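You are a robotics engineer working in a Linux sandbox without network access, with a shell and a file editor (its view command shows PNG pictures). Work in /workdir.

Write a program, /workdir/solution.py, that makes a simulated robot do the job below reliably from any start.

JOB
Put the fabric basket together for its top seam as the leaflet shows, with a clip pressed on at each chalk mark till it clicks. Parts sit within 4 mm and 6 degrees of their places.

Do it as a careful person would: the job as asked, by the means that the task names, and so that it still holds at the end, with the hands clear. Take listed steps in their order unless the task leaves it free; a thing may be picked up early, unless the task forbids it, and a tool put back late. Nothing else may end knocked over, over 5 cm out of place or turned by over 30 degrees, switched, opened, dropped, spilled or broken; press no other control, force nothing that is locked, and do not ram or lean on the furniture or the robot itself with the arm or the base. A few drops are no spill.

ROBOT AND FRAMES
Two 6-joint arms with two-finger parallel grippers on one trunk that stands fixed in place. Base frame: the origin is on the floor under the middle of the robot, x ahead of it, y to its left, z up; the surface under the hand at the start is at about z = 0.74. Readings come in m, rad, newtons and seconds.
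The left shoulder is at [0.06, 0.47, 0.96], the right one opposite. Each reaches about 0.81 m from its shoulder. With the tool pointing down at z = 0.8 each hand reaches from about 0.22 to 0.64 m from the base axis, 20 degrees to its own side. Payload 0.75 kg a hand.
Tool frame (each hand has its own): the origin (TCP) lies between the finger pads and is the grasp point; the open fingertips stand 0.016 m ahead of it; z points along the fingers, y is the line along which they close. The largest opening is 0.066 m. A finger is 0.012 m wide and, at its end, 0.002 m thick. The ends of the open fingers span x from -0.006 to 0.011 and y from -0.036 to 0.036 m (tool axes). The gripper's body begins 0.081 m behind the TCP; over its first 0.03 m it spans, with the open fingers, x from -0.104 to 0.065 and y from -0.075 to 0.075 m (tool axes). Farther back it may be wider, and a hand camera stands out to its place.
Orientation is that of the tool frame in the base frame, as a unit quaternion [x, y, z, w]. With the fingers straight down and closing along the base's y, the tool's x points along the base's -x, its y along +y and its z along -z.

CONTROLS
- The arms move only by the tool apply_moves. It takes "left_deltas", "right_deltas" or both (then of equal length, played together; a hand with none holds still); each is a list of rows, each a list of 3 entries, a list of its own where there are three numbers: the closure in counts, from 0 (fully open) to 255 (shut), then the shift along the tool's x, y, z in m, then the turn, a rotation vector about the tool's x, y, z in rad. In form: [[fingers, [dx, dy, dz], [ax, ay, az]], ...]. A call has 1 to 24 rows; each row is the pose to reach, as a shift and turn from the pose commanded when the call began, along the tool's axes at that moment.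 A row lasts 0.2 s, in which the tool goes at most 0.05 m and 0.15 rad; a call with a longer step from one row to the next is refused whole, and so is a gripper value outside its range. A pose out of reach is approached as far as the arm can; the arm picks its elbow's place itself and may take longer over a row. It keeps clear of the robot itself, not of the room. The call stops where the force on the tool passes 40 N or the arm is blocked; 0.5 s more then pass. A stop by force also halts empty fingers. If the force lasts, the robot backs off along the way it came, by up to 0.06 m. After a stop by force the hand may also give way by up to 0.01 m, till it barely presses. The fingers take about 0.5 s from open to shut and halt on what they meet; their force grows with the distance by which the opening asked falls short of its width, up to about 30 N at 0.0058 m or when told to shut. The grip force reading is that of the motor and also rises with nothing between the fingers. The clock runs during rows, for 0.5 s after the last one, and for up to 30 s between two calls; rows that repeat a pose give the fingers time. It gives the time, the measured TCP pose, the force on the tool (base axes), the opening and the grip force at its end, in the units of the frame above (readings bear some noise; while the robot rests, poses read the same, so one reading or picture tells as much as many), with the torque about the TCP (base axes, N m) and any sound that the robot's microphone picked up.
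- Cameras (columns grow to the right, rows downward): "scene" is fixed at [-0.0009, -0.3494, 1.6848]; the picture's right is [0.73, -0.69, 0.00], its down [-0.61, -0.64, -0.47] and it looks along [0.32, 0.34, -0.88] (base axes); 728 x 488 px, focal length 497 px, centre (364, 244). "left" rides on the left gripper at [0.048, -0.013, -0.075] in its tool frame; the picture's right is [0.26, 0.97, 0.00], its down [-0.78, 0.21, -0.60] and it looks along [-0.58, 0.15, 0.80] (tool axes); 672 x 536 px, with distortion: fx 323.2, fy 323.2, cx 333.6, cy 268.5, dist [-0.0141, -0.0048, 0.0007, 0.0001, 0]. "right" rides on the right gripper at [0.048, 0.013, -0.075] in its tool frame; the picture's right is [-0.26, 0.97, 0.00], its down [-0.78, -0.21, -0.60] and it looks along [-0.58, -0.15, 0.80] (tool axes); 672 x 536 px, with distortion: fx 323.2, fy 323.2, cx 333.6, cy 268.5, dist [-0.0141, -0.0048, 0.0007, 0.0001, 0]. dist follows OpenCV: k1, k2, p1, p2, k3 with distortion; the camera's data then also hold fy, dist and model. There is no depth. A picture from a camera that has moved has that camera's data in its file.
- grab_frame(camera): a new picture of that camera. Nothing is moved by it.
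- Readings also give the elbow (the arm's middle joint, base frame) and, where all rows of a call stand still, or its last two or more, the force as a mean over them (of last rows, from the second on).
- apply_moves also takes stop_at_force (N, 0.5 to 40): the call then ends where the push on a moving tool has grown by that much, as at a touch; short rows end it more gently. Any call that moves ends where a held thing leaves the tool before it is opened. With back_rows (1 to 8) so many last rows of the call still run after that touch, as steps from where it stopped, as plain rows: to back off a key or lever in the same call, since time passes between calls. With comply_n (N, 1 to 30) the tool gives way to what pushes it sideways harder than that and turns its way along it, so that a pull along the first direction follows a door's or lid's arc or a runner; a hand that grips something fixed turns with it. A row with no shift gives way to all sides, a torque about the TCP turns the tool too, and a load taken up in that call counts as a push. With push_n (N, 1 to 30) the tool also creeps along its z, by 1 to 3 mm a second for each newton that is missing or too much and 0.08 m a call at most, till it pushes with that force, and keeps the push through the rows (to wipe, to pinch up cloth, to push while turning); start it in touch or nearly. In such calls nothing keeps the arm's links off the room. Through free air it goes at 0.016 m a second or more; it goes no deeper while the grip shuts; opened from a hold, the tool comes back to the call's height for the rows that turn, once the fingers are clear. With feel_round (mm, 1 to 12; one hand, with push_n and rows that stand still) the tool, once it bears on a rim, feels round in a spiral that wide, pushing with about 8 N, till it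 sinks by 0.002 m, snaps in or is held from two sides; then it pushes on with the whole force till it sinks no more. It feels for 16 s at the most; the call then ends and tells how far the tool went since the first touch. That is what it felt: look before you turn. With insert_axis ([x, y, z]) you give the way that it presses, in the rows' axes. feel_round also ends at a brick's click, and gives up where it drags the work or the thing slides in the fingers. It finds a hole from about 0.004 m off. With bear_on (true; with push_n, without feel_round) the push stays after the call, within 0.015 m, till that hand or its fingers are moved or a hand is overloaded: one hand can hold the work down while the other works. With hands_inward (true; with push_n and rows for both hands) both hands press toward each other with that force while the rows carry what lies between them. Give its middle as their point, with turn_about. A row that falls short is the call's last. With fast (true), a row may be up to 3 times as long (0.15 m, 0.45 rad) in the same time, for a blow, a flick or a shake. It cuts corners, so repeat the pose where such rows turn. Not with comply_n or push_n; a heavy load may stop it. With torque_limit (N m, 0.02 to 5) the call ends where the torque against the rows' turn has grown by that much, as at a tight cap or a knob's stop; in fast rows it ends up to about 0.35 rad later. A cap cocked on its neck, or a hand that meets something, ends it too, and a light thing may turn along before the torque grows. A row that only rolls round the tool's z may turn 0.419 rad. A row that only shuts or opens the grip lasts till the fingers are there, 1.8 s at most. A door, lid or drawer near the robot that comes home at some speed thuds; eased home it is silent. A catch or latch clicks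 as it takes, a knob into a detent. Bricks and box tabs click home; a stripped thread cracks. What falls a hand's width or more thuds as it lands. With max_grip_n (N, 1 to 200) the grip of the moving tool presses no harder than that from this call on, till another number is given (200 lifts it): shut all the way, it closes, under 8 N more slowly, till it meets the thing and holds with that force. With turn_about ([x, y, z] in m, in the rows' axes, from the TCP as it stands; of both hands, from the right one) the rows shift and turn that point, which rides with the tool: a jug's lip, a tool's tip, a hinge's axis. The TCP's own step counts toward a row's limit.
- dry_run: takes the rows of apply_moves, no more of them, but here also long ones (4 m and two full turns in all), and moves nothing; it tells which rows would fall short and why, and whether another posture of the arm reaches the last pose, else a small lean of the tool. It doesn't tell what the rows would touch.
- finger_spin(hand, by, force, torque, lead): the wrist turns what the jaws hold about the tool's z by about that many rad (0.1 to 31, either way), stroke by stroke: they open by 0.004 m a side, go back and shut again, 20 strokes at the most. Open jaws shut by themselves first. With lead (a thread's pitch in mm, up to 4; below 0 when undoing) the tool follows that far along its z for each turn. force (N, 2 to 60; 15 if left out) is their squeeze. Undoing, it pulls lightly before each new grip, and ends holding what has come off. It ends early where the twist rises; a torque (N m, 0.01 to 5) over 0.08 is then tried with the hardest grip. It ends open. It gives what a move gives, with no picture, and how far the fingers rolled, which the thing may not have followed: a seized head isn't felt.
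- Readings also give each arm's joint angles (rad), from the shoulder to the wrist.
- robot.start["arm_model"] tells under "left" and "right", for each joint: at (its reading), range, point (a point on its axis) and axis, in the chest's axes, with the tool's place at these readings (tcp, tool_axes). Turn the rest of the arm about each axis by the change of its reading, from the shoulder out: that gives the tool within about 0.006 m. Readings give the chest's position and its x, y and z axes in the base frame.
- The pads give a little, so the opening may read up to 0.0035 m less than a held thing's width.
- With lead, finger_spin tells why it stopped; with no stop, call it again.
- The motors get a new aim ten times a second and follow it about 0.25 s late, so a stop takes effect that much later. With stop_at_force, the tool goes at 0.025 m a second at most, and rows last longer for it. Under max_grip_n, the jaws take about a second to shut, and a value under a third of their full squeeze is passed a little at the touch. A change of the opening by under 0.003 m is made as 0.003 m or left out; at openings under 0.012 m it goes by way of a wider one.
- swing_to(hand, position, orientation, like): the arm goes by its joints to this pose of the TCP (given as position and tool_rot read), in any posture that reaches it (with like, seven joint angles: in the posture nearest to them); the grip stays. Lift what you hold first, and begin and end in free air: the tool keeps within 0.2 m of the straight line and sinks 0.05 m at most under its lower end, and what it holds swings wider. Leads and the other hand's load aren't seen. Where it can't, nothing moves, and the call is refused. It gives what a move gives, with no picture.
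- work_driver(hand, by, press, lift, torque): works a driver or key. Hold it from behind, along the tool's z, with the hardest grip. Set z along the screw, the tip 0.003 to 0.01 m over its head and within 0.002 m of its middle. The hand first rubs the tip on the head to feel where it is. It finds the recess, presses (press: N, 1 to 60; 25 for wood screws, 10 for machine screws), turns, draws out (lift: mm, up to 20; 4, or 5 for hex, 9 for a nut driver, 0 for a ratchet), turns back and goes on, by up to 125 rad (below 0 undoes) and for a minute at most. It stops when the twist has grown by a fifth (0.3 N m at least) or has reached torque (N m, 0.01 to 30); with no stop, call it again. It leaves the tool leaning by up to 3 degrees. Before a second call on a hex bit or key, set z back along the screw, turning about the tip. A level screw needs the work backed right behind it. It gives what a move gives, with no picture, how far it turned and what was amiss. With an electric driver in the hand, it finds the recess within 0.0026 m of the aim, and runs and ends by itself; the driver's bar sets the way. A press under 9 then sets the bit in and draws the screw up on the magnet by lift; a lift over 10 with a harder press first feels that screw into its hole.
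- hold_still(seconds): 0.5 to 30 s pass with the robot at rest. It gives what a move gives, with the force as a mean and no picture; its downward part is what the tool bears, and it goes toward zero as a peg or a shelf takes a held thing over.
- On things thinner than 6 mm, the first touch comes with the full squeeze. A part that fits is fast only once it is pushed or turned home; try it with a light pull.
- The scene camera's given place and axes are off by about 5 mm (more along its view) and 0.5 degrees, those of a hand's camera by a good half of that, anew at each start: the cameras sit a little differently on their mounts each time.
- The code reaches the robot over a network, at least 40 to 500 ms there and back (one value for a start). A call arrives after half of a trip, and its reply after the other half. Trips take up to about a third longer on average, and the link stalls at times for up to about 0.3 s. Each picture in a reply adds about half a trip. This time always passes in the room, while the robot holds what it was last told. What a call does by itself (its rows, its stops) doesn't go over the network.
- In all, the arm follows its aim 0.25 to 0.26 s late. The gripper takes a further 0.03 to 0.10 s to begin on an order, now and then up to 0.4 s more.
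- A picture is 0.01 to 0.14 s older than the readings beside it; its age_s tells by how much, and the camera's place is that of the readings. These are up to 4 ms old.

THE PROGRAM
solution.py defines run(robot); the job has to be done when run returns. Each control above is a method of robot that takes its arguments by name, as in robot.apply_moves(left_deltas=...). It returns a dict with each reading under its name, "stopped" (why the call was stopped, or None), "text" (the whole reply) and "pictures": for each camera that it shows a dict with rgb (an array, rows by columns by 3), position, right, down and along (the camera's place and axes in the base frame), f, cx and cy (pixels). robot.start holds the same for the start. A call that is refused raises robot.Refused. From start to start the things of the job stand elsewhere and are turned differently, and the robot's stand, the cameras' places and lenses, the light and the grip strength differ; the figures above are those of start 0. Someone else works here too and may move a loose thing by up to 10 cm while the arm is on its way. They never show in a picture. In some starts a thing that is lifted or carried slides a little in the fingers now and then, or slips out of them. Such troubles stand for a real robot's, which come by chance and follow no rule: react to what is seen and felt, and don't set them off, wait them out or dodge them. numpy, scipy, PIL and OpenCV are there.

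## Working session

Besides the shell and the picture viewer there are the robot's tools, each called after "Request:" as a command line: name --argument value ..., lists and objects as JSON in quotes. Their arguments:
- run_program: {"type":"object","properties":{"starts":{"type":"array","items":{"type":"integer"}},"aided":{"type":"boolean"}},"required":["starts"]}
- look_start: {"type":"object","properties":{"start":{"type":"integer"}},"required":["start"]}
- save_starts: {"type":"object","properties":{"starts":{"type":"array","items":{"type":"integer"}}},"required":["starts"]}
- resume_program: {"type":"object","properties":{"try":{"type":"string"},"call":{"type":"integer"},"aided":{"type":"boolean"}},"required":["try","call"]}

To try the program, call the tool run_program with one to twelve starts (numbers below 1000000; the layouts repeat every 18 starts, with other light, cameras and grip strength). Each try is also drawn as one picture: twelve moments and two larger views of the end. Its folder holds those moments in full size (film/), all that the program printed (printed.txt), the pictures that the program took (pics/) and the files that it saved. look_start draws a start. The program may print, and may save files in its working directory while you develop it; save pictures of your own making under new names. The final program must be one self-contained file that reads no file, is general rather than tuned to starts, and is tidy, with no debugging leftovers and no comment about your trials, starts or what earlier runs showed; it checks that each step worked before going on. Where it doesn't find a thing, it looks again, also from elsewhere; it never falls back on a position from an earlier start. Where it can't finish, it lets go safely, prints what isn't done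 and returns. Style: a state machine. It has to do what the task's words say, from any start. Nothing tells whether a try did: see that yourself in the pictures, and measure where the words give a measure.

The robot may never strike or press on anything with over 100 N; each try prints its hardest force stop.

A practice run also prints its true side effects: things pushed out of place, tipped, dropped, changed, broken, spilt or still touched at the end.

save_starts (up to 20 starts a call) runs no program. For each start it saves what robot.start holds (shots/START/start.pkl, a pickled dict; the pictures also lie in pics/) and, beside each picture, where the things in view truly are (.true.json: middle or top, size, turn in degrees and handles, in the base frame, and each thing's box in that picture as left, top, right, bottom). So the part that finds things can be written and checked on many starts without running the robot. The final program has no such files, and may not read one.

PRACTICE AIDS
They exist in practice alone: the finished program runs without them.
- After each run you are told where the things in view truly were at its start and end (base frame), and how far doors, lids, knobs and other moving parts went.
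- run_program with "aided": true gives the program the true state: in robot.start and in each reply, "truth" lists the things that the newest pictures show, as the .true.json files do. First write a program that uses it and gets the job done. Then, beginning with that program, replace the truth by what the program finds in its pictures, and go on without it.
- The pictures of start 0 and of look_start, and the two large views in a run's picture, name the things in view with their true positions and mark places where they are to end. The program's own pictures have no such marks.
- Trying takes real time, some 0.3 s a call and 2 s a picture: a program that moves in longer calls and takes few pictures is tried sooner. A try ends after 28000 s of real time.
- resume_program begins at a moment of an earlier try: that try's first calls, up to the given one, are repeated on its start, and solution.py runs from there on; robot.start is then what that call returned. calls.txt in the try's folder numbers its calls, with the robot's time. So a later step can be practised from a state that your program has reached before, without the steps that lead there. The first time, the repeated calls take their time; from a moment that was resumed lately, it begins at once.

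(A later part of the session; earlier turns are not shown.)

```bash
cd /workdir && sed -n 2060,2195p solution.py; sed -n 816,1104p solution.py
```

```text
        return 'take_clip' if self.scene.on_bench else 'choose_bench'

    def press_clip(self):
        """Lines the clip up over its mark and presses till it clicks; a grip that doesn't serve is changed first."""
        arm, scene = self.right, self.scene
        seat = self.seat_for(arm.held.inv(), scene.obstacles(arm), -0.003)
        if not seat or self.failed == 'press_clip' and self.setbacks % 2 == 0:
            self.failed = None
            return 'rest_clip'

        def tool(height):
            return (self.place['shell'] * seat).shifted(0, 0, height) * arm.held.inv()

        arm.travel(tool(0.043))
        for slack in (1, 1, 1.2, 1.4, 1.6):
            shot = arm.look()
            fit = held_clip(shot, arm.now, self.hold.inv())
            if fit.share < 0.5:
                raise Setback('the clip does not sit in the hand as it should')
            arm.held = arm.now.inv() * fit.pose
            basket = self.basket_in(shot, arm)
            self.place['shell'] = match_marks(shot, basket.pose, scene.seats)
            miss = (self.place['shell'] * seat).inv() * arm.now * arm.held
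            centred = (np.abs(miss.p - [0, 0, 0.023]) < slack * np.array([0.0013, 0.001, 0.003])).all()
            if centred and miss.apart(Pose())[1] < 0.04:
                break
            if miss.tilt > 0.25:
                return 'rest_clip'
            arm.arrive(tool(0.023), arm.held.p, 0.0008)
        else:
            raise Setback('the clip does not come over its mark')
        arm.heard = ''
        arm.sink(tool(0.012), step=0.003)
        for depth in (0.001, 0.003, 0.005):
            arm.line(tool(-depth), step=0.003)
            if arm.force[2] > 4.5:
                break
        if arm.now.p[2] - arm.goal.p[2] > 0.0075:
            raise Blocked('the clip does not go down over the wall')
        for force in (14, 21, 27):
            arm.press(0.6 * force, 0.85 * force, force, force)
            if 'snap' in arm.heard:
                break
        arm.press(0.5 * force, 0.2 * force, 0)
        if 'snap' not in arm.heard:
            raise Setback('the clip has not clicked')
        scene.fitted.append((CLIP, scene.seats.pop(0)))
        arm.fingers(AJAR)
        arm.rise(0.035)
        return self.next_step()

    # ------------------------------------------------------------ states: setbacks and the end

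    def recover(self):
        """Backs off and notes where a lost part fell; then the failed step is tried again, from its pick if need be."""
        for arm in self.scene.arms:
            if arm.load and not arm.holding:
                self.note_fall(arm.load, arm.now * arm.held)
            if not arm.holding:
                arm.fingers(max(AJAR, arm.gap))
            if arm.goal.p[2] < 1.0:
                arm.rise(0.03)
        if not any(arm.holding for arm in self.scene.arms) and self.failed in LOST:
            return LOST[self.failed]
        if self.failed == 'put_insert' and not self.astray and self.setbacks % 2 == 0:
            self.put_back(self.left)
            return 'take_insert'
        self.failed = AGAIN.get(self.failed, self.failed)
        return 'find_basket' if self.failed in NEEDS_BASKET and (self.astray or self.setbacks % 3 == 0) else self.failed

    def put_back(self, arm):
        """Sets the load down where it was gripped."""
        arm.travel(arm.raised(self.source, self.source.p[2] + 0.04))
        with suppress(Blocked):
            arm.line(self.source, step=0.004, stop_at_force=12)
        arm.fingers(max(AJAR, arm.gap))
        self.withdraw(arm)

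    def note_fall(self, model, pose):
        if model is CLIP:
            self.scene.spots.insert(0, np.r_[pose(CLIP_MIDDLE)[:2], TABLE + 0.021])
        for part in (LINING_PART, PAD_PART, BASKET_PART):
            if model is part.model:
                self.place[part.name] = upright(pose, part.level)

    def find_basket(self):
        self.park(self.left)
        self.locate(self.right, self.scene.basket, 0.3)
        if self.scene.inserts:
            self.place['shell'] = self.skew * self.place['shell']
            self.park(self.right)
        return self.failed

    def finish(self):
        for arm in self.scene.arms:
            arm.fingers(OPEN)
            self.park(arm)

    def give_up(self):
        """Puts back what a hand still holds, and gets the hands clear."""
        print('Not done:', ', '.join(self.scene.undone()) or 'parking the hands')
        for arm in self.scene.arms:
            with suppress(Setback):
                if arm.holding:
                    self.put_back(arm)
            with suppress(Setback):
                arm.fingers(max(AJAR, arm.gap))
                self.withdraw(arm)
                self.park(arm)

    def advance(self, state):
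        """Runs a state, and gives the next one."""
        self.effort += 1
        try:
            return getattr(self, state if self.setbacks < 9 and self.effort < 60 else 'give_up')()
        except Setback as trouble:
            print(f'Setback in {state}: {trouble}')
            self.setbacks, self.astray = self.setbacks + 1, isinstance(trouble, Astray)
            if state not in ('recover', 'find_basket'):
                self.failed = state
            return 'recover'


# After a setback: the state to go back to with the part still in the hand, and the one if it has been lost.
AGAIN = {'lower_lining': 'put_insert', 'lower_pad': 'put_insert',
         'regrip_sheet': 'put_sheet', 'lower_sheet': 'put_sheet'}
LOST = {'put_insert': 'take_insert', 'lower_lining': 'check_insert', 'lower_pad': 'check_insert',
        'put_basket': 'take_basket', 'put_sheet': 'take_sheet', 'regrip_sheet': 'take_sheet',
        'lower_sheet': 'check_sheet', 'rest_clip': 'take_clip', 'press_clip': 'take_clip'}
NEEDS_BASKET = ('put_insert', 'put_sheet', 'check_sheet', 'press_clip')


def run(robot):
    job, state = Job(robot), 'survey'
    while state:
        state = job.advance(state)
class Setback(Exception):
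    """A step didn't work out."""


class Blocked(Setback):
    """A move was out of reach or was stopped on its way."""


class Astray(Setback):
    """The basket isn't seen where it stood."""


class Arm:
    """One arm. Poses are true ones: the joints' offsets are learned from what its camera sees."""

    def __init__(self, robot, side, scene):
        self.robot, self.side, self.scene = robot, side, scene
        self.offset = np.zeros(6)
        self.mount, self.glimpses, self.sightings = None, [], []
        self.grip, self.gentle, self.load, self.held, self.heard = 0, False, None, None, ''
        self.take(robot.start)
        self.restart()
        self.balance = white_balance(robot.start['pictures'][side], side)
        self.learn_mount(robot.start['pictures'][side])

    def call(self, control, **arguments):
        try:
            return getattr(self.robot, control)(**arguments)
        except self.robot.Refused as refusal:
            self.want = self.aim - self.bias
            raise Blocked(str(refusal)) from refusal

    def take(self, reply):
        read = Pose(reply[self.side + '_position'], Rotation.from_quat(reply[self.side + '_tool_rot']).as_matrix())
        self.q = joints_for(self.side, read)
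        self.gap = reply[self.side + '_finger_gap']
        self.force = np.array(reply[self.side + '_wrist_force'])
        self.heard += str(reply.get('heard') or '')

    def restart(self):
        """Takes the measured joints as the commanded ones."""
        self.want, self.aim = self.q.copy(), self.q.copy()
        self.way, self.bias, self.biases = np.zeros(6), np.zeros(6), []

    @property
    def now(self):
        return pose_at(self.side, self.q + self.offset)

    @property
    def goal(self):
        return pose_at(self.side, self.want + self.offset)

    def joints(self, pose):
        return joints_for(self.side, pose) - self.offset

    def leeway(self, *poses):
        """How far (rad) the joints stay inside their working range at the poses; negative out of reach."""
        q = np.array([self.joints(pose) for pose in poses])
        return min((q - LIMITS[:, 0]).min(), (LIMITS[:, 1] - q).min())

    def room(self, pose, obstacles):
        """The room to spare around the hand, the elbow and the load, which may droop."""
        q = self.joints(pose)
        elbow = SHOULDER[self.side] + rz(q[0]) @ ry(q[1]) @ [0, 0, UPPER]
        carried = pose.inv()(elbow + 0.035 * np.vstack([np.eye(3), -np.eye(3)]))
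        if self.load:
            load = self.held(self.load.P[::len(self.load.P) // 150 + 1])
            carried = np.vstack([carried, load - 0.2 * np.outer(np.linalg.norm(load, axis=1), pose.R[2])])
        return clearance(pose, round(self.gap, 3), obstacles, carried)

    # ------------------------------------------------------------ moving

    def aims_for(self, path):
        """The aims that make the joints follow a path: each leads its joint by the friction's share."""
        aims = []
        for q in path:
            self.way = np.clip(self.way + (q - self.want) / 0.001, -1, 1)
            self.want = q
            aims.append(q + self.bias + STICKING * self.way)
        return aims

    def send(self, aims, **options):
        """Plays joint aims, one a row; steps that are too long for a row are split."""
        path, last = [], self.aim
        for q in aims:
            far, angle = pose_at(self.side, last).apart(pose_at(self.side, q))
            n = int(max(far / 0.045, angle / 0.135, np.abs(q - last).max() / 0.2)) + 1
            path += [last + (q - last) * (i + 1) / n for i in range(n)]
            last = q
        for first in range(0, len(path), 24):
            part = path[first:first + 24]
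            back = pose_at(self.side, self.aim).inv()
            steps = [back * pose_at(self.side, q) for q in part]
            rows = [[self.grip, s.p.tolist(), turn_of(s.R).tolist()] for s in steps]
            reply = self.call('apply_moves', **{self.side + '_deltas': rows}, **options)
            self.take(reply)
            self.aim = part[-1]
            if reply['stopped']:
                self.restart()
                raise Blocked(reply['stopped'])
            if 'out of reach' in reply['text'] or np.abs(self.q - self.aim).max() > 0.1:
                self.restart()
                self.swing(self.raised(self.goal, self.goal.p[2] + 0.02))
                raise Blocked('the arm has fallen short')

    def swing(self, pose):
        """Goes to a pose by the joints. This also sets the commanded pose anew, and bends the elbow the usual way."""
        self.restart()
        q = self.joints(pose)
        read = pose_at(self.side, q)
        self.take(self.call('swing_to', hand=self.side, position=read.p.tolist(),
                            orientation=Rotation.from_matrix(read.R).as_quat().tolist(),
                            like=np.insert(q * SENSE[self.side], 2, 0).tolist()))
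        self.want = self.aim = q

    def straight(self, start, pose, step):
        if self.leeway(pose) < min(-0.05, self.leeway(start)):
            raise Blocked('out of reach')
        far, angle = start.apart(pose)
        n = int(max(far, 0.25 * angle) / step) + 1
        return [self.joints(start.toward(pose, (i + 1) / n)) for i in range(n)]

    def line(self, *poses, step=0.02, **options):
        """Straight moves through the poses, with at most `step` metres a row."""
        path = sum((self.straight(a, b, step) for a, b in zip((self.goal,) + poses, poses)), [])
        self.send(self.aims_for(path), **options)

    def raised(self, pose, height):
        """The pose at a height or above it, drawn toward the shoulder where reach demands it."""
        high = pose.shifted(0, 0, max(0, height - pose.p[2]))
        inward = unit((SHOULDER[self.side] - pose.p) * [1, 1, 0])
        need = min(0, self.leeway(pose))
        options = (high.shifted(inward * d) for d in np.arange(0, 0.2, 0.005))
        return max(options, key=lambda p: min(need, self.leeway(p)))

    def rise(self, by, step=0.008):
        self.line(self.raised(self.goal, self.goal.p[2] + by), step=step)

    def travel(self, pose, step=0.035):
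        """Up to the lowest height that is free, across by the joints and down again."""
        start, obstacles = self.goal, self.scene.obstacles(self)
        for height in np.arange(min(start.p[2], pose.p[2]), 1.07, 0.015):
            ends = self.raised(start, height), self.raised(pose, height)
            a, b = self.joints(ends[0]), self.joints(ends[1])
            n = int(max(ends[0].apart(ends[1])[0], 0.27 * np.abs(a - b).max()) / step) + 1
            across = [a + (b - a) * i / n for i in range(n + 1)]
            if all(self.room(pose_at(self.side, q + self.offset), obstacles) > 0.015 for q in across):
                break
        up, down = self.straight(start, ends[0], step), self.straight(ends[1], pose, step)
        aims = self.aims_for(up)
        if self.biases:
            self.bias = min(self.biases, key=lambda known: np.abs(known[0] - down[-1]) @ [2, 2, 2, 1, 1, 0.3])[1]
        self.send(aims + self.aims_for(across[1:] + down))

    def arrive(self, pose, point=(0, 0, 0), within=0.001, weights=np.diag([1, 1, 0.6]), rise=0.02, tries=3):
        """Comes down onto a pose by a short stroke, which friction lets repeat well, till `point` is on its place."""
        q, top = self.joints(pose), self.raised(pose, pose.p[2] + rise)
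        onward = np.where(self.joints(pose.shifted(0, 0, -0.01)) - q > -0.0005, 1, -1)
        run_up = onward * np.array([0.005, 0.003, 0.005, 0.008, 0.006, 0.012])
        shoulder = np.eye(6)[1] * (onward[1] > 0) * np.clip(0.024 - (q - self.joints(top))[1], 0, 0.024)
        stroke = [self.joints(top.toward(pose, s)) - (1 - s) * run_up - (1 - s) ** 2 * shoulder
                  for s in (0, 0.22, 0.45, 0.67, 0.86, 1)]
        for gain in [0.85] + [0.55] * (tries - 1):
            self.send(self.aims_for(self.straight(self.goal, top, 0.02)[:-1] + stroke[:1] + stroke))
            now = self.now
            miss, twist = pose(point) - now(point), turn_of(pose.R @ now.R.T)
            there = np.linalg.norm(weights @ miss) < within and np.linalg.norm(twist) < 0.009
            if there or (miss[2] < -0.007 and self.force[2] > 9):
                break
            twist *= ramp(np.linalg.norm(twist), 0.002, 0.008)
            self.bias = self.bias + gain * (self.joints(pose.turned(turn(twist), pose(point)).shifted(miss)) - q)
        self.biases = [(q, self.bias)] + self.biases[:40]
        if np.linalg.norm(miss) > 0.006:
            self.bias, self.biases = np.zeros(6), []
            raise Blocked('something is in the way')

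    def sink(self, *poses, step=0.002, **options):
        """Goes down through the poses; a setback if the load stays behind."""
        self.line(*poses, step=step, **options)
        if self.now.apart(self.goal)[0] > 0.003 and self.force[2] > 5.5:
            raise Blocked('it does not go in')

    def press(self, *newtons):
        """Pushes straight down with one force after the other, a row each."""
        q = self.want + self.offset
        drop = np.array([self.goal.p[2] - pose_at(self.side, q + 1e-4 * e).p[2] for e in np.eye(6)])
        rest, = self.aims_for([self.want])
        self.send([rest + force * drop / 1e-4 / STIFFNESS for force in newtons])

    def fingers(self, gap):
        """Sets the opening; fingers that are hemmed in from outside draw back, so that they lift nothing."""
        grip = int(round(255 * (1 - gap / OPEN)))
        if gap > 0:
            self.load = self.held = None
        if grip != self.grip:
            self.grip = grip
            self.send([self.aim] * 2, **({'max_grip_n': 200} if self.gentle else {}))
            self.gentle = False
            if self.gap < gap - 0.002:
                self.fingers(max(self.gap - 0.004, 0))

    def close_on(self, thickness):
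        """Shuts the fingers in small steps, so that they don't knock what they meet."""
        gaps = np.r_[thickness + np.array([0.0101, 0.0067, 0.0033, 0]), 0, 0]
        rows = [[int(round(255 * (1 - gap / OPEN))), [0, 0, 0], [0, 0, 0]] for gap in gaps]
        self.grip = 255
        self.take(self.call('apply_moves', **{self.side + '_deltas': rows}))

    def squeeze(self, newtons):
        """Limits the grip's force till the fingers move next."""
        self.gentle = True
        self.send([self.aim] * 2, max_grip_n=newtons)

    @property
    def holding(self):
        return self.load is not None and self.gap > 0.0006

    # ------------------------------------------------------------ looking

    def look(self):
        picture = self.call('grab_frame', camera=self.side)['pictures'][self.side]
        if self.gap > 0.064 and len(self.glimpses) < 7:
            self.learn_mount(picture)
        shot = Shot(picture, self.now * self.mount, self.balance)
        shot.q = self.q
        hide_fingers(shot, self.now, self.gap)
        return shot

    @property
    def calibrated(self):
        return len(self.sightings) > 2

    def learn_mount(self, picture):
        """In the mean of several pictures the room is blurred, while the open fingers stay sharp."""
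        self.glimpses.append(picture['rgb'])
        self.mount = find_mount(dict(picture, rgb=np.mean(self.glimpses, 0, np.float32)), self.side)

    def learn(self, shot, pose, level, height, name):
        """Refits the joints' offsets to all sightings of upright things, which stood still under one name."""
        seen = shot.camera.inv() * pose * Pose([0, 0, height])
        self.sightings.append((name, level + height, shot.q, seen))

        def misses(offset):
            groups = {}
            for key, z, q, seen in self.sightings:
                groups.setdefault(key, []).append((pose_at(self.side, q + offset) * self.mount * seen, z))
            out = [offset / 0.025]
            for group in groups.values():
                yaw = group[0][0].yaw
                v = np.array([np.r_[T.p - [0, 0, z], T.R[:2, 2], wrap(T.yaw - yaw, np.pi)] for T, z in group])
                v -= np.median(v, 0) * [1, 1, 0, 0, 0, 1]
                out.append((v / [0.001, 0.001, 0.001, 0.007, 0.007, 0.004]).ravel())
            return np.concatenate(out)

        self.offset = least_squares(misses, self.offset, loss='soft_l1', x_scale=0.01, max_nfev=15).x
        shot.camera = pose_at(self.side, shot.q + self.offset) * self.mount
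        return shot.camera * seen * Pose([0, 0, -height])

    def view(self, point, distance, yaw, slant):
        """The tool pose that shows a point in the free part of the picture, looking along yaw, slant from upright."""
        R = rz(yaw) @ ry(rad(25) - slant) @ DOWN
        sight = unit(self.mount.R @ [0, -0.2, 1])
        return Pose(point - R @ (self.mount.p + distance * sight), R)

    def look_at(self, point, distance, swing=0.0, slant=25, screens=()):
        """Looks at a point past some screens, swung (degrees) from the shoulder's line of sight if there is room."""
        outward, obstacles = np.arctan2(*(point - SHOULDER[self.side])[1::-1]), self.scene.obstacles(self)
        changes = [(a, b, c) for a in range(-180, 180, 20) for b in range(-25, 40, 5) for c in (1, 1.25, 1.6)]
        for a, b, c in sorted(changes, key=lambda x: np.hypot(x[0] / 2, x[1]) + 45 * (x[2] - 1)):
            pose = self.view(point, distance * c, outward + rad(swing + a), rad(slant + b))
            sight = np.linspace(point, pose(self.mount.p), 20)[2:]
            if any(model.depth_in(place.inv()(sight)).max() > -0.004 for model, place in screens):
                continue
            if self.leeway(pose, pose.shifted(0, 0, 0.02)) > 0.08 and self.room(pose, obstacles) > 0.018:
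                self.travel(pose)
                return self.look()
        raise Blocked('there is no place to look from')


# ---------------------------------------------------------------- clips

CLIP_MIDDLE = np.array([0, 0, 0.018])
ATTITUDES = {'upright': Pose(), 'on its side': Pose([-0.018, 0, 0.007], ry(rad(90))),
             'on a leg': Pose([0, 0.018, 0.0113], rx(rad(99))), 'on its head': Pose([0, 0, 0.033], rx(np.pi))}

# How a clip is put down on its way to being pressed on, the lean of the next grip and its next attitude; best first.
STAGES = (('upright', 0, None), ('on its side', 47, 'upright'), ('on a leg', 50, 'upright'),
          ('on its side', 90, 'on its side'), ('on its head', 135, 'on its side'), ('on a leg', 98, 'on a leg'))
```

View /workdir/v/b.png

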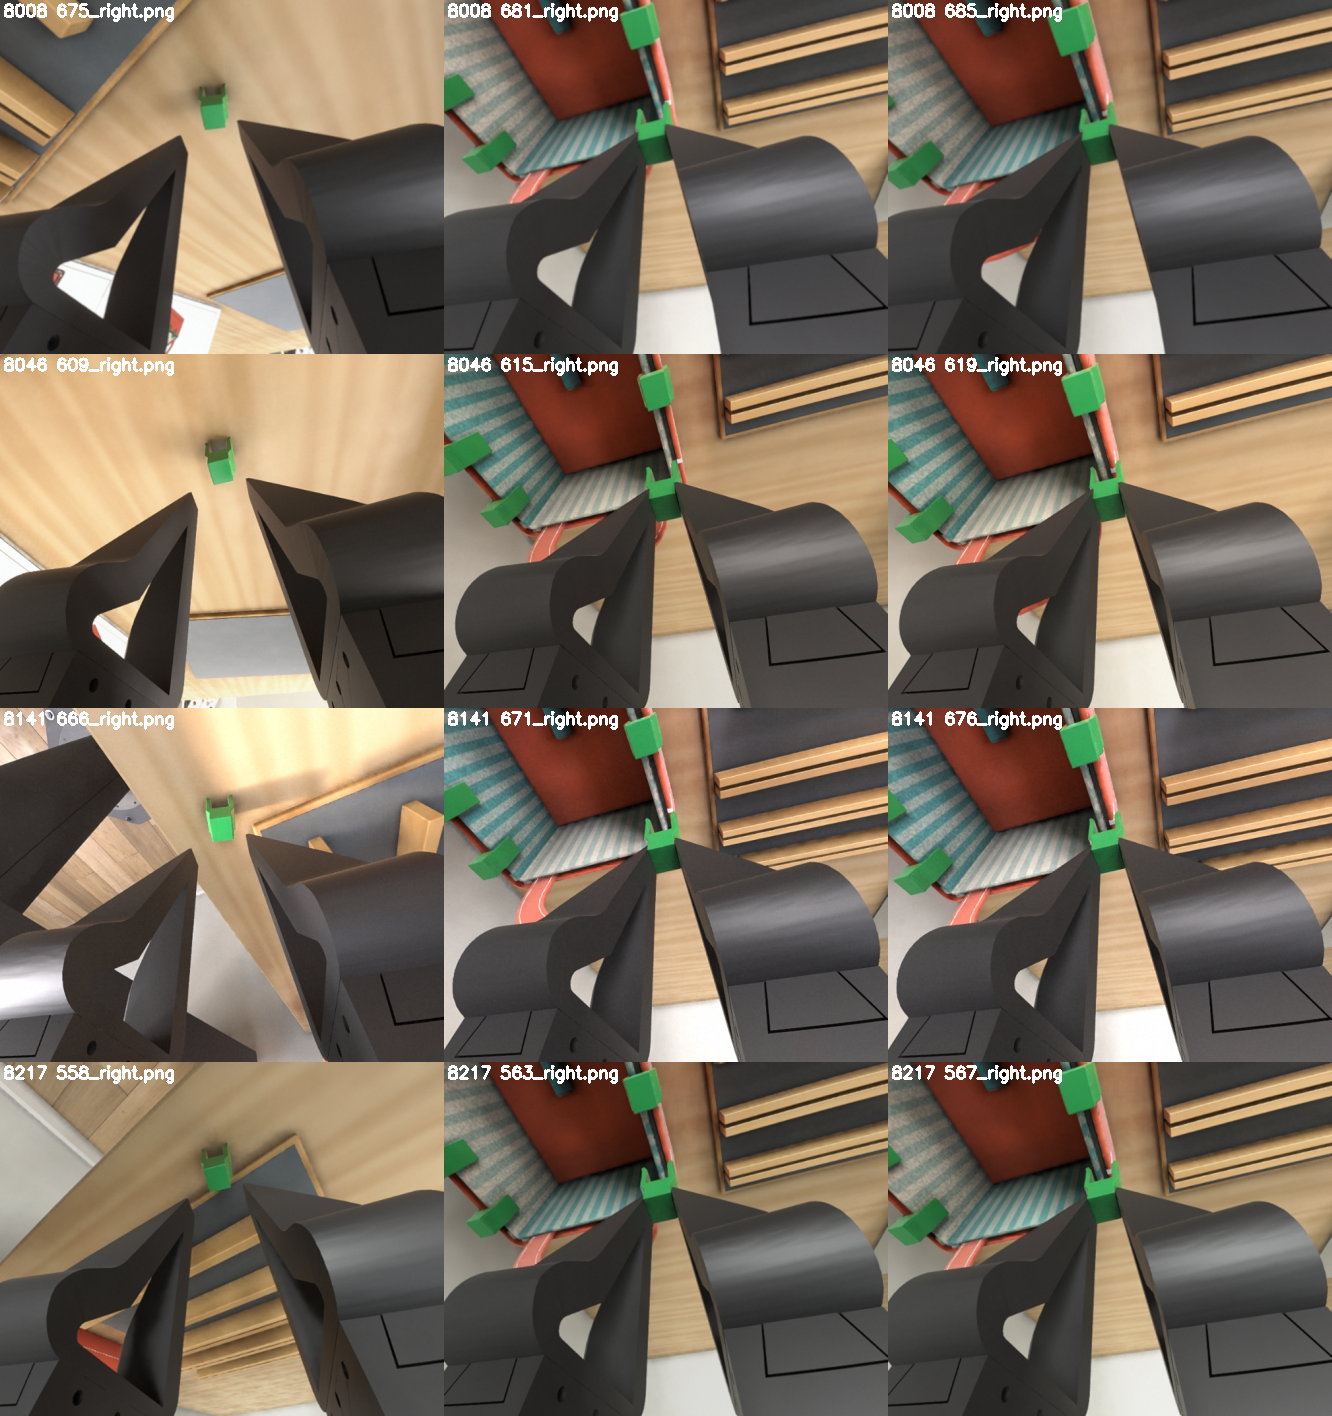

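```bash
cd /workdir; grep -l "lower_lining" runs/0[4-7]*/printed.txt | head -30; grep -h "Setback in lower_lining\|lining sat too high\|lining is not seen" runs/0[4-7]*/printed.txt | sort | uniq -c; grep -c "press_clip: the basket is not" runs/0[5-7]*/printed.txt | grep -v ":0"; cat dev/xlib.py; cat dev/mont.py; python3 - <<'E'
import glob,cv2,numpy as np
t=[]
for n in ('051','055','061'):
    im=cv2.imread(f'runs/071_start8122/pics/{n}_left.png'); cv2.putText(im,n,(3,16),0,0.55,(255,255,255),2); t.append(im)
t.append(cv2.imread('runs/071_start8122/pics/067_right.png'))
cv2.imwrite('v/a.png',np.vstack([np.hstack(t[:2]),np.hstack(t[2:])]))
fs=sorted(glob.glob('runs/071_start8065/pics/*_right.png'), key=lambda f:int(f.split('/')[-1].split('_')[0]))
fs=[f for f in fs if int(f.split('/')[-1].split('_')[0])>380]
print(len(fs))
t=[]
for f in fs:
    im=cv2.resize(cv2.imread(f),None,fx=0.22,fy=0.22,interpolation=cv2.INTER_AREA)
    cv2.putText(im,f.split('/')[-1][:3],(3,14),0,0.5,(0,0,255),2); t.append(im)
while len(t)%11: t.append(t[0]*0)
cv2.imwrite('v/b.png',np.vstack([np.hstack(t[i:i+11]) for i in range(0,len(t),11)]))
E
```

```text
runs/056_start6367/printed.txt
runs/065_start7287/printed.txt
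runs/071_start8122/printed.txt
     11 Setback in check_insert: the lining sat too high
      3 Setback in lower_lining: it does not go in
runs/065_start7268/printed.txt:1
runs/071_start8065/printed.txt:7


import pickle, time
np.set_printoptions(precision=2, suppress=True, linewidth=200)
def pp(T): return f"{T.p*1000} yaw {np.degrees(T.yaw):.1f} lean {np.degrees(T.R[:2,2])}"
def pv(T): return f"{T.p*1000} rot {np.degrees(turn_of(T.R))}"
class Counting:
    def __init__(s, robot, n=0): s.r, s.n, s.start, s.Refused, s.last = robot, n, robot.start, robot.Refused, robot.start
    def __getattr__(s, k):
        f = getattr(s.r, k)
        def g(**a):
            s.n += 1; r = f(**a); s.last = r if 'time_s' in r else s.last
            if 'truth' in r and r.get('pictures'): DEV['truth'] = r['truth']
            if r.get('stopped') or r.get('heard'): log('   ##', r.get('stopped'), r.get('heard'))
            return r
        return g
DEV = {'robot': None, 'truth': [], 'n': 0, 'log': None}
def log(*a):
    if DEV['log'] is None: DEV['log'] = open('log.txt', 'w')
    print(f"[{DEV['robot'].n if DEV['robot'] else 0}]", *a, file=DEV['log'], flush=True)
def draw(shot, fits, name, k=1.5):
    im = cv2.resize(np.clip(shot.rgb[:, :, ::-1], 0, 255).astype(np.uint8), None, fx=k, fy=k, interpolation=cv2.INTER_CUBIC)
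    for f in fits:
        if not hasattr(f, 'debug'): continue
        for a, g in zip(f.debug[0], f.debug[2]):
            cv2.circle(im, tuple(((a + 0.5) * k * 16 - 8).astype(int).tolist()), 16, (0, 255, 0) if g else (255, 0, 255), -1, cv2.LINE_AA, 4)
    n = DEV['robot'].n if DEV['robot'] else 0
    cv2.imwrite(f'd{n:04d}_{name}.jpg', im)
    d = dict(shot.__dict__, camera=(shot.camera.p, shot.camera.R), read=None, maps={}, rgb=cv2.imencode('.png', np.clip(shot.rgb, 0, 255).astype(np.uint8))[1], free=cv2.imencode('.png', shot.free.astype(np.uint8))[1])
    d = {k: v for k, v in d.items() if not isinstance(v, Pose)}
    pickle.dump((d, [(f.pose.p, f.pose.R) for f in fits]), open(f'd{n:04d}_{name}.pkl', 'wb'))
def tell(*names):
    for t in DEV['truth']:
        if any(n in t['name'] for n in names): log('   TRUE', t['name'], t['centre'], t['yaw'], t['tilt'], t['foot_top_z'])
def true_clip(pose):
    c=[t for t in DEV['truth'] if 'clip' in t['name']]
    if not c: return ''
    t=min(c,key=lambda t:np.linalg.norm(t['centre']-pose([0,0,0.0165]))); return f"true {t['tilt']} {np.round((t['centre']-pose([0,0,0.0165]))*1000)}"
def freeze(x):
    if isinstance(x, Scene) and DEV.get('in_scene'): return ('@s',)
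    for k, v in globals().items():
        if v is x and k.isupper() and not isinstance(x, (int, float, str, bool, type(None), tuple, np.ndarray)): return ('@g', k)
    if isinstance(x, Counting): return ('@r',)
    if isinstance(x, Shot): return None
    if type(x) is list and x and isinstance(x[0], np.ndarray) and x[0].ndim == 3: return ('@l', [None] * 7)
    if type(x) is dict: return ('@d', [(freeze(k), freeze(v)) for k, v in x.items()])
    if type(x) in (list, tuple): return ('@l' if type(x) is list else '@t', [freeze(v) for v in x])
    if type(x).__name__ in globals() and hasattr(x, '__dict__') and type(x).__module__ == Pose.__module__: return ('@o', type(x).__name__, {k: freeze(v) for k, v in x.__dict__.items() if k not in ('reply', 'debug')})
    return x
def thaw(x):
    if type(x) is not tuple: return x
    if x[0] == '@g': return globals()[x[1]]
    if x[0] == '@r': return DEV['robot']
    if x[0] == '@s': return None
    if x[0] == '@d': return {thaw(k): thaw(v) for k, v in x[1]}
    if x[0] in ('@l', '@t'): return (list if x[0] == '@l' else tuple)(thaw(v) for v in x[1])
    o = object.__new__(globals()[x[1]]); o.__dict__.update({k: thaw(v) for k, v in x[2].items()}); return o
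def checkpoint(job, state):
    log('STATE', state, f"t={DEV['robot'].last.get('time_s',0):.0f}")
    pickle.dump(DEV.get('moves'), open('moves.pkl', 'wb'))
    DEV['in_scene'] = True; sc = freeze({k: v for k, v in job.scene.__dict__.items() if k != 'arms'})
    pickle.dump(((freeze(job), sc), state), open(f"c{DEV['robot'].n:04d}_{state}.ck", 'wb'))
RESUME = None
def dev_job(robot):
    if not RESUME:
        DEV['robot'] = Counting(robot); return Job(DEV['robot']), 'survey'
    DEV['robot'] = Counting(robot, RESUME[1]); j, state = pickle.loads(RESUME[0]); job = thaw(j[0])
    job.scene = object.__new__(Scene); job.scene.__dict__.update(thaw(j[1])); job.scene.arms = [job.left, job.right]; job.left.scene = job.right.scene = job.scene; job.place = job.scene.place
    for a in (job.left, job.right): a.heard=''; a.take(robot.start); a.__dict__.setdefault('glimpses', [None] * 7)
    job.__dict__.setdefault('tried', [])
    return job, RESUME[2] or state
import cv2,sys,numpy as np
def mont(fs,out,cols=2,scale=1.0,rot=True,label=True,crop=None):
    ims=[]
    for f in fs:
        i=cv2.imread(f) if isinstance(f,str) else f
        if crop: i=i[crop[1]:crop[3],crop[0]:crop[2]]
        if rot and not (isinstance(f,str) and 'scene' in f): i=cv2.rotate(i,cv2.ROTATE_180)
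        i=cv2.resize(i,None,fx=scale,fy=scale,interpolation=cv2.INTER_CUBIC if scale>1 else cv2.INTER_AREA)
        if label and isinstance(f,str): cv2.putText(i,f.split('/')[-1][:-4],(5,18),0,0.55,(0,255,255),2)
        ims.append(i)
    H=max(i.shape[0] for i in ims);W=max(i.shape[1] for i in ims)
    rows=(len(ims)+cols-1)//cols
    M=np.zeros((H*rows,W*cols,3),np.uint8)
    for k,i in enumerate(ims): M[k//cols*H:k//cols*H+i.shape[0],k%cols*W:k%cols*W+i.shape[1]]=i
    cv2.imwrite(out,M)
if __name__=='__main__':
    import argparse
    a=argparse.ArgumentParser();a.add_argument('fs',nargs='+');a.add_argument('-c',type=int,default=2);a.add_argument('-s',type=float,default=1);a.add_argument('-o',default='v/a.png');a.add_argument('-n',action='store_true');a.add_argument('--crop',default=None)
    a=a.parse_args();mont(a.fs,a.o,a.c,a.s,not a.n,crop=[int(x) for x in a.crop.split(',')] if a.crop else None)
84
```

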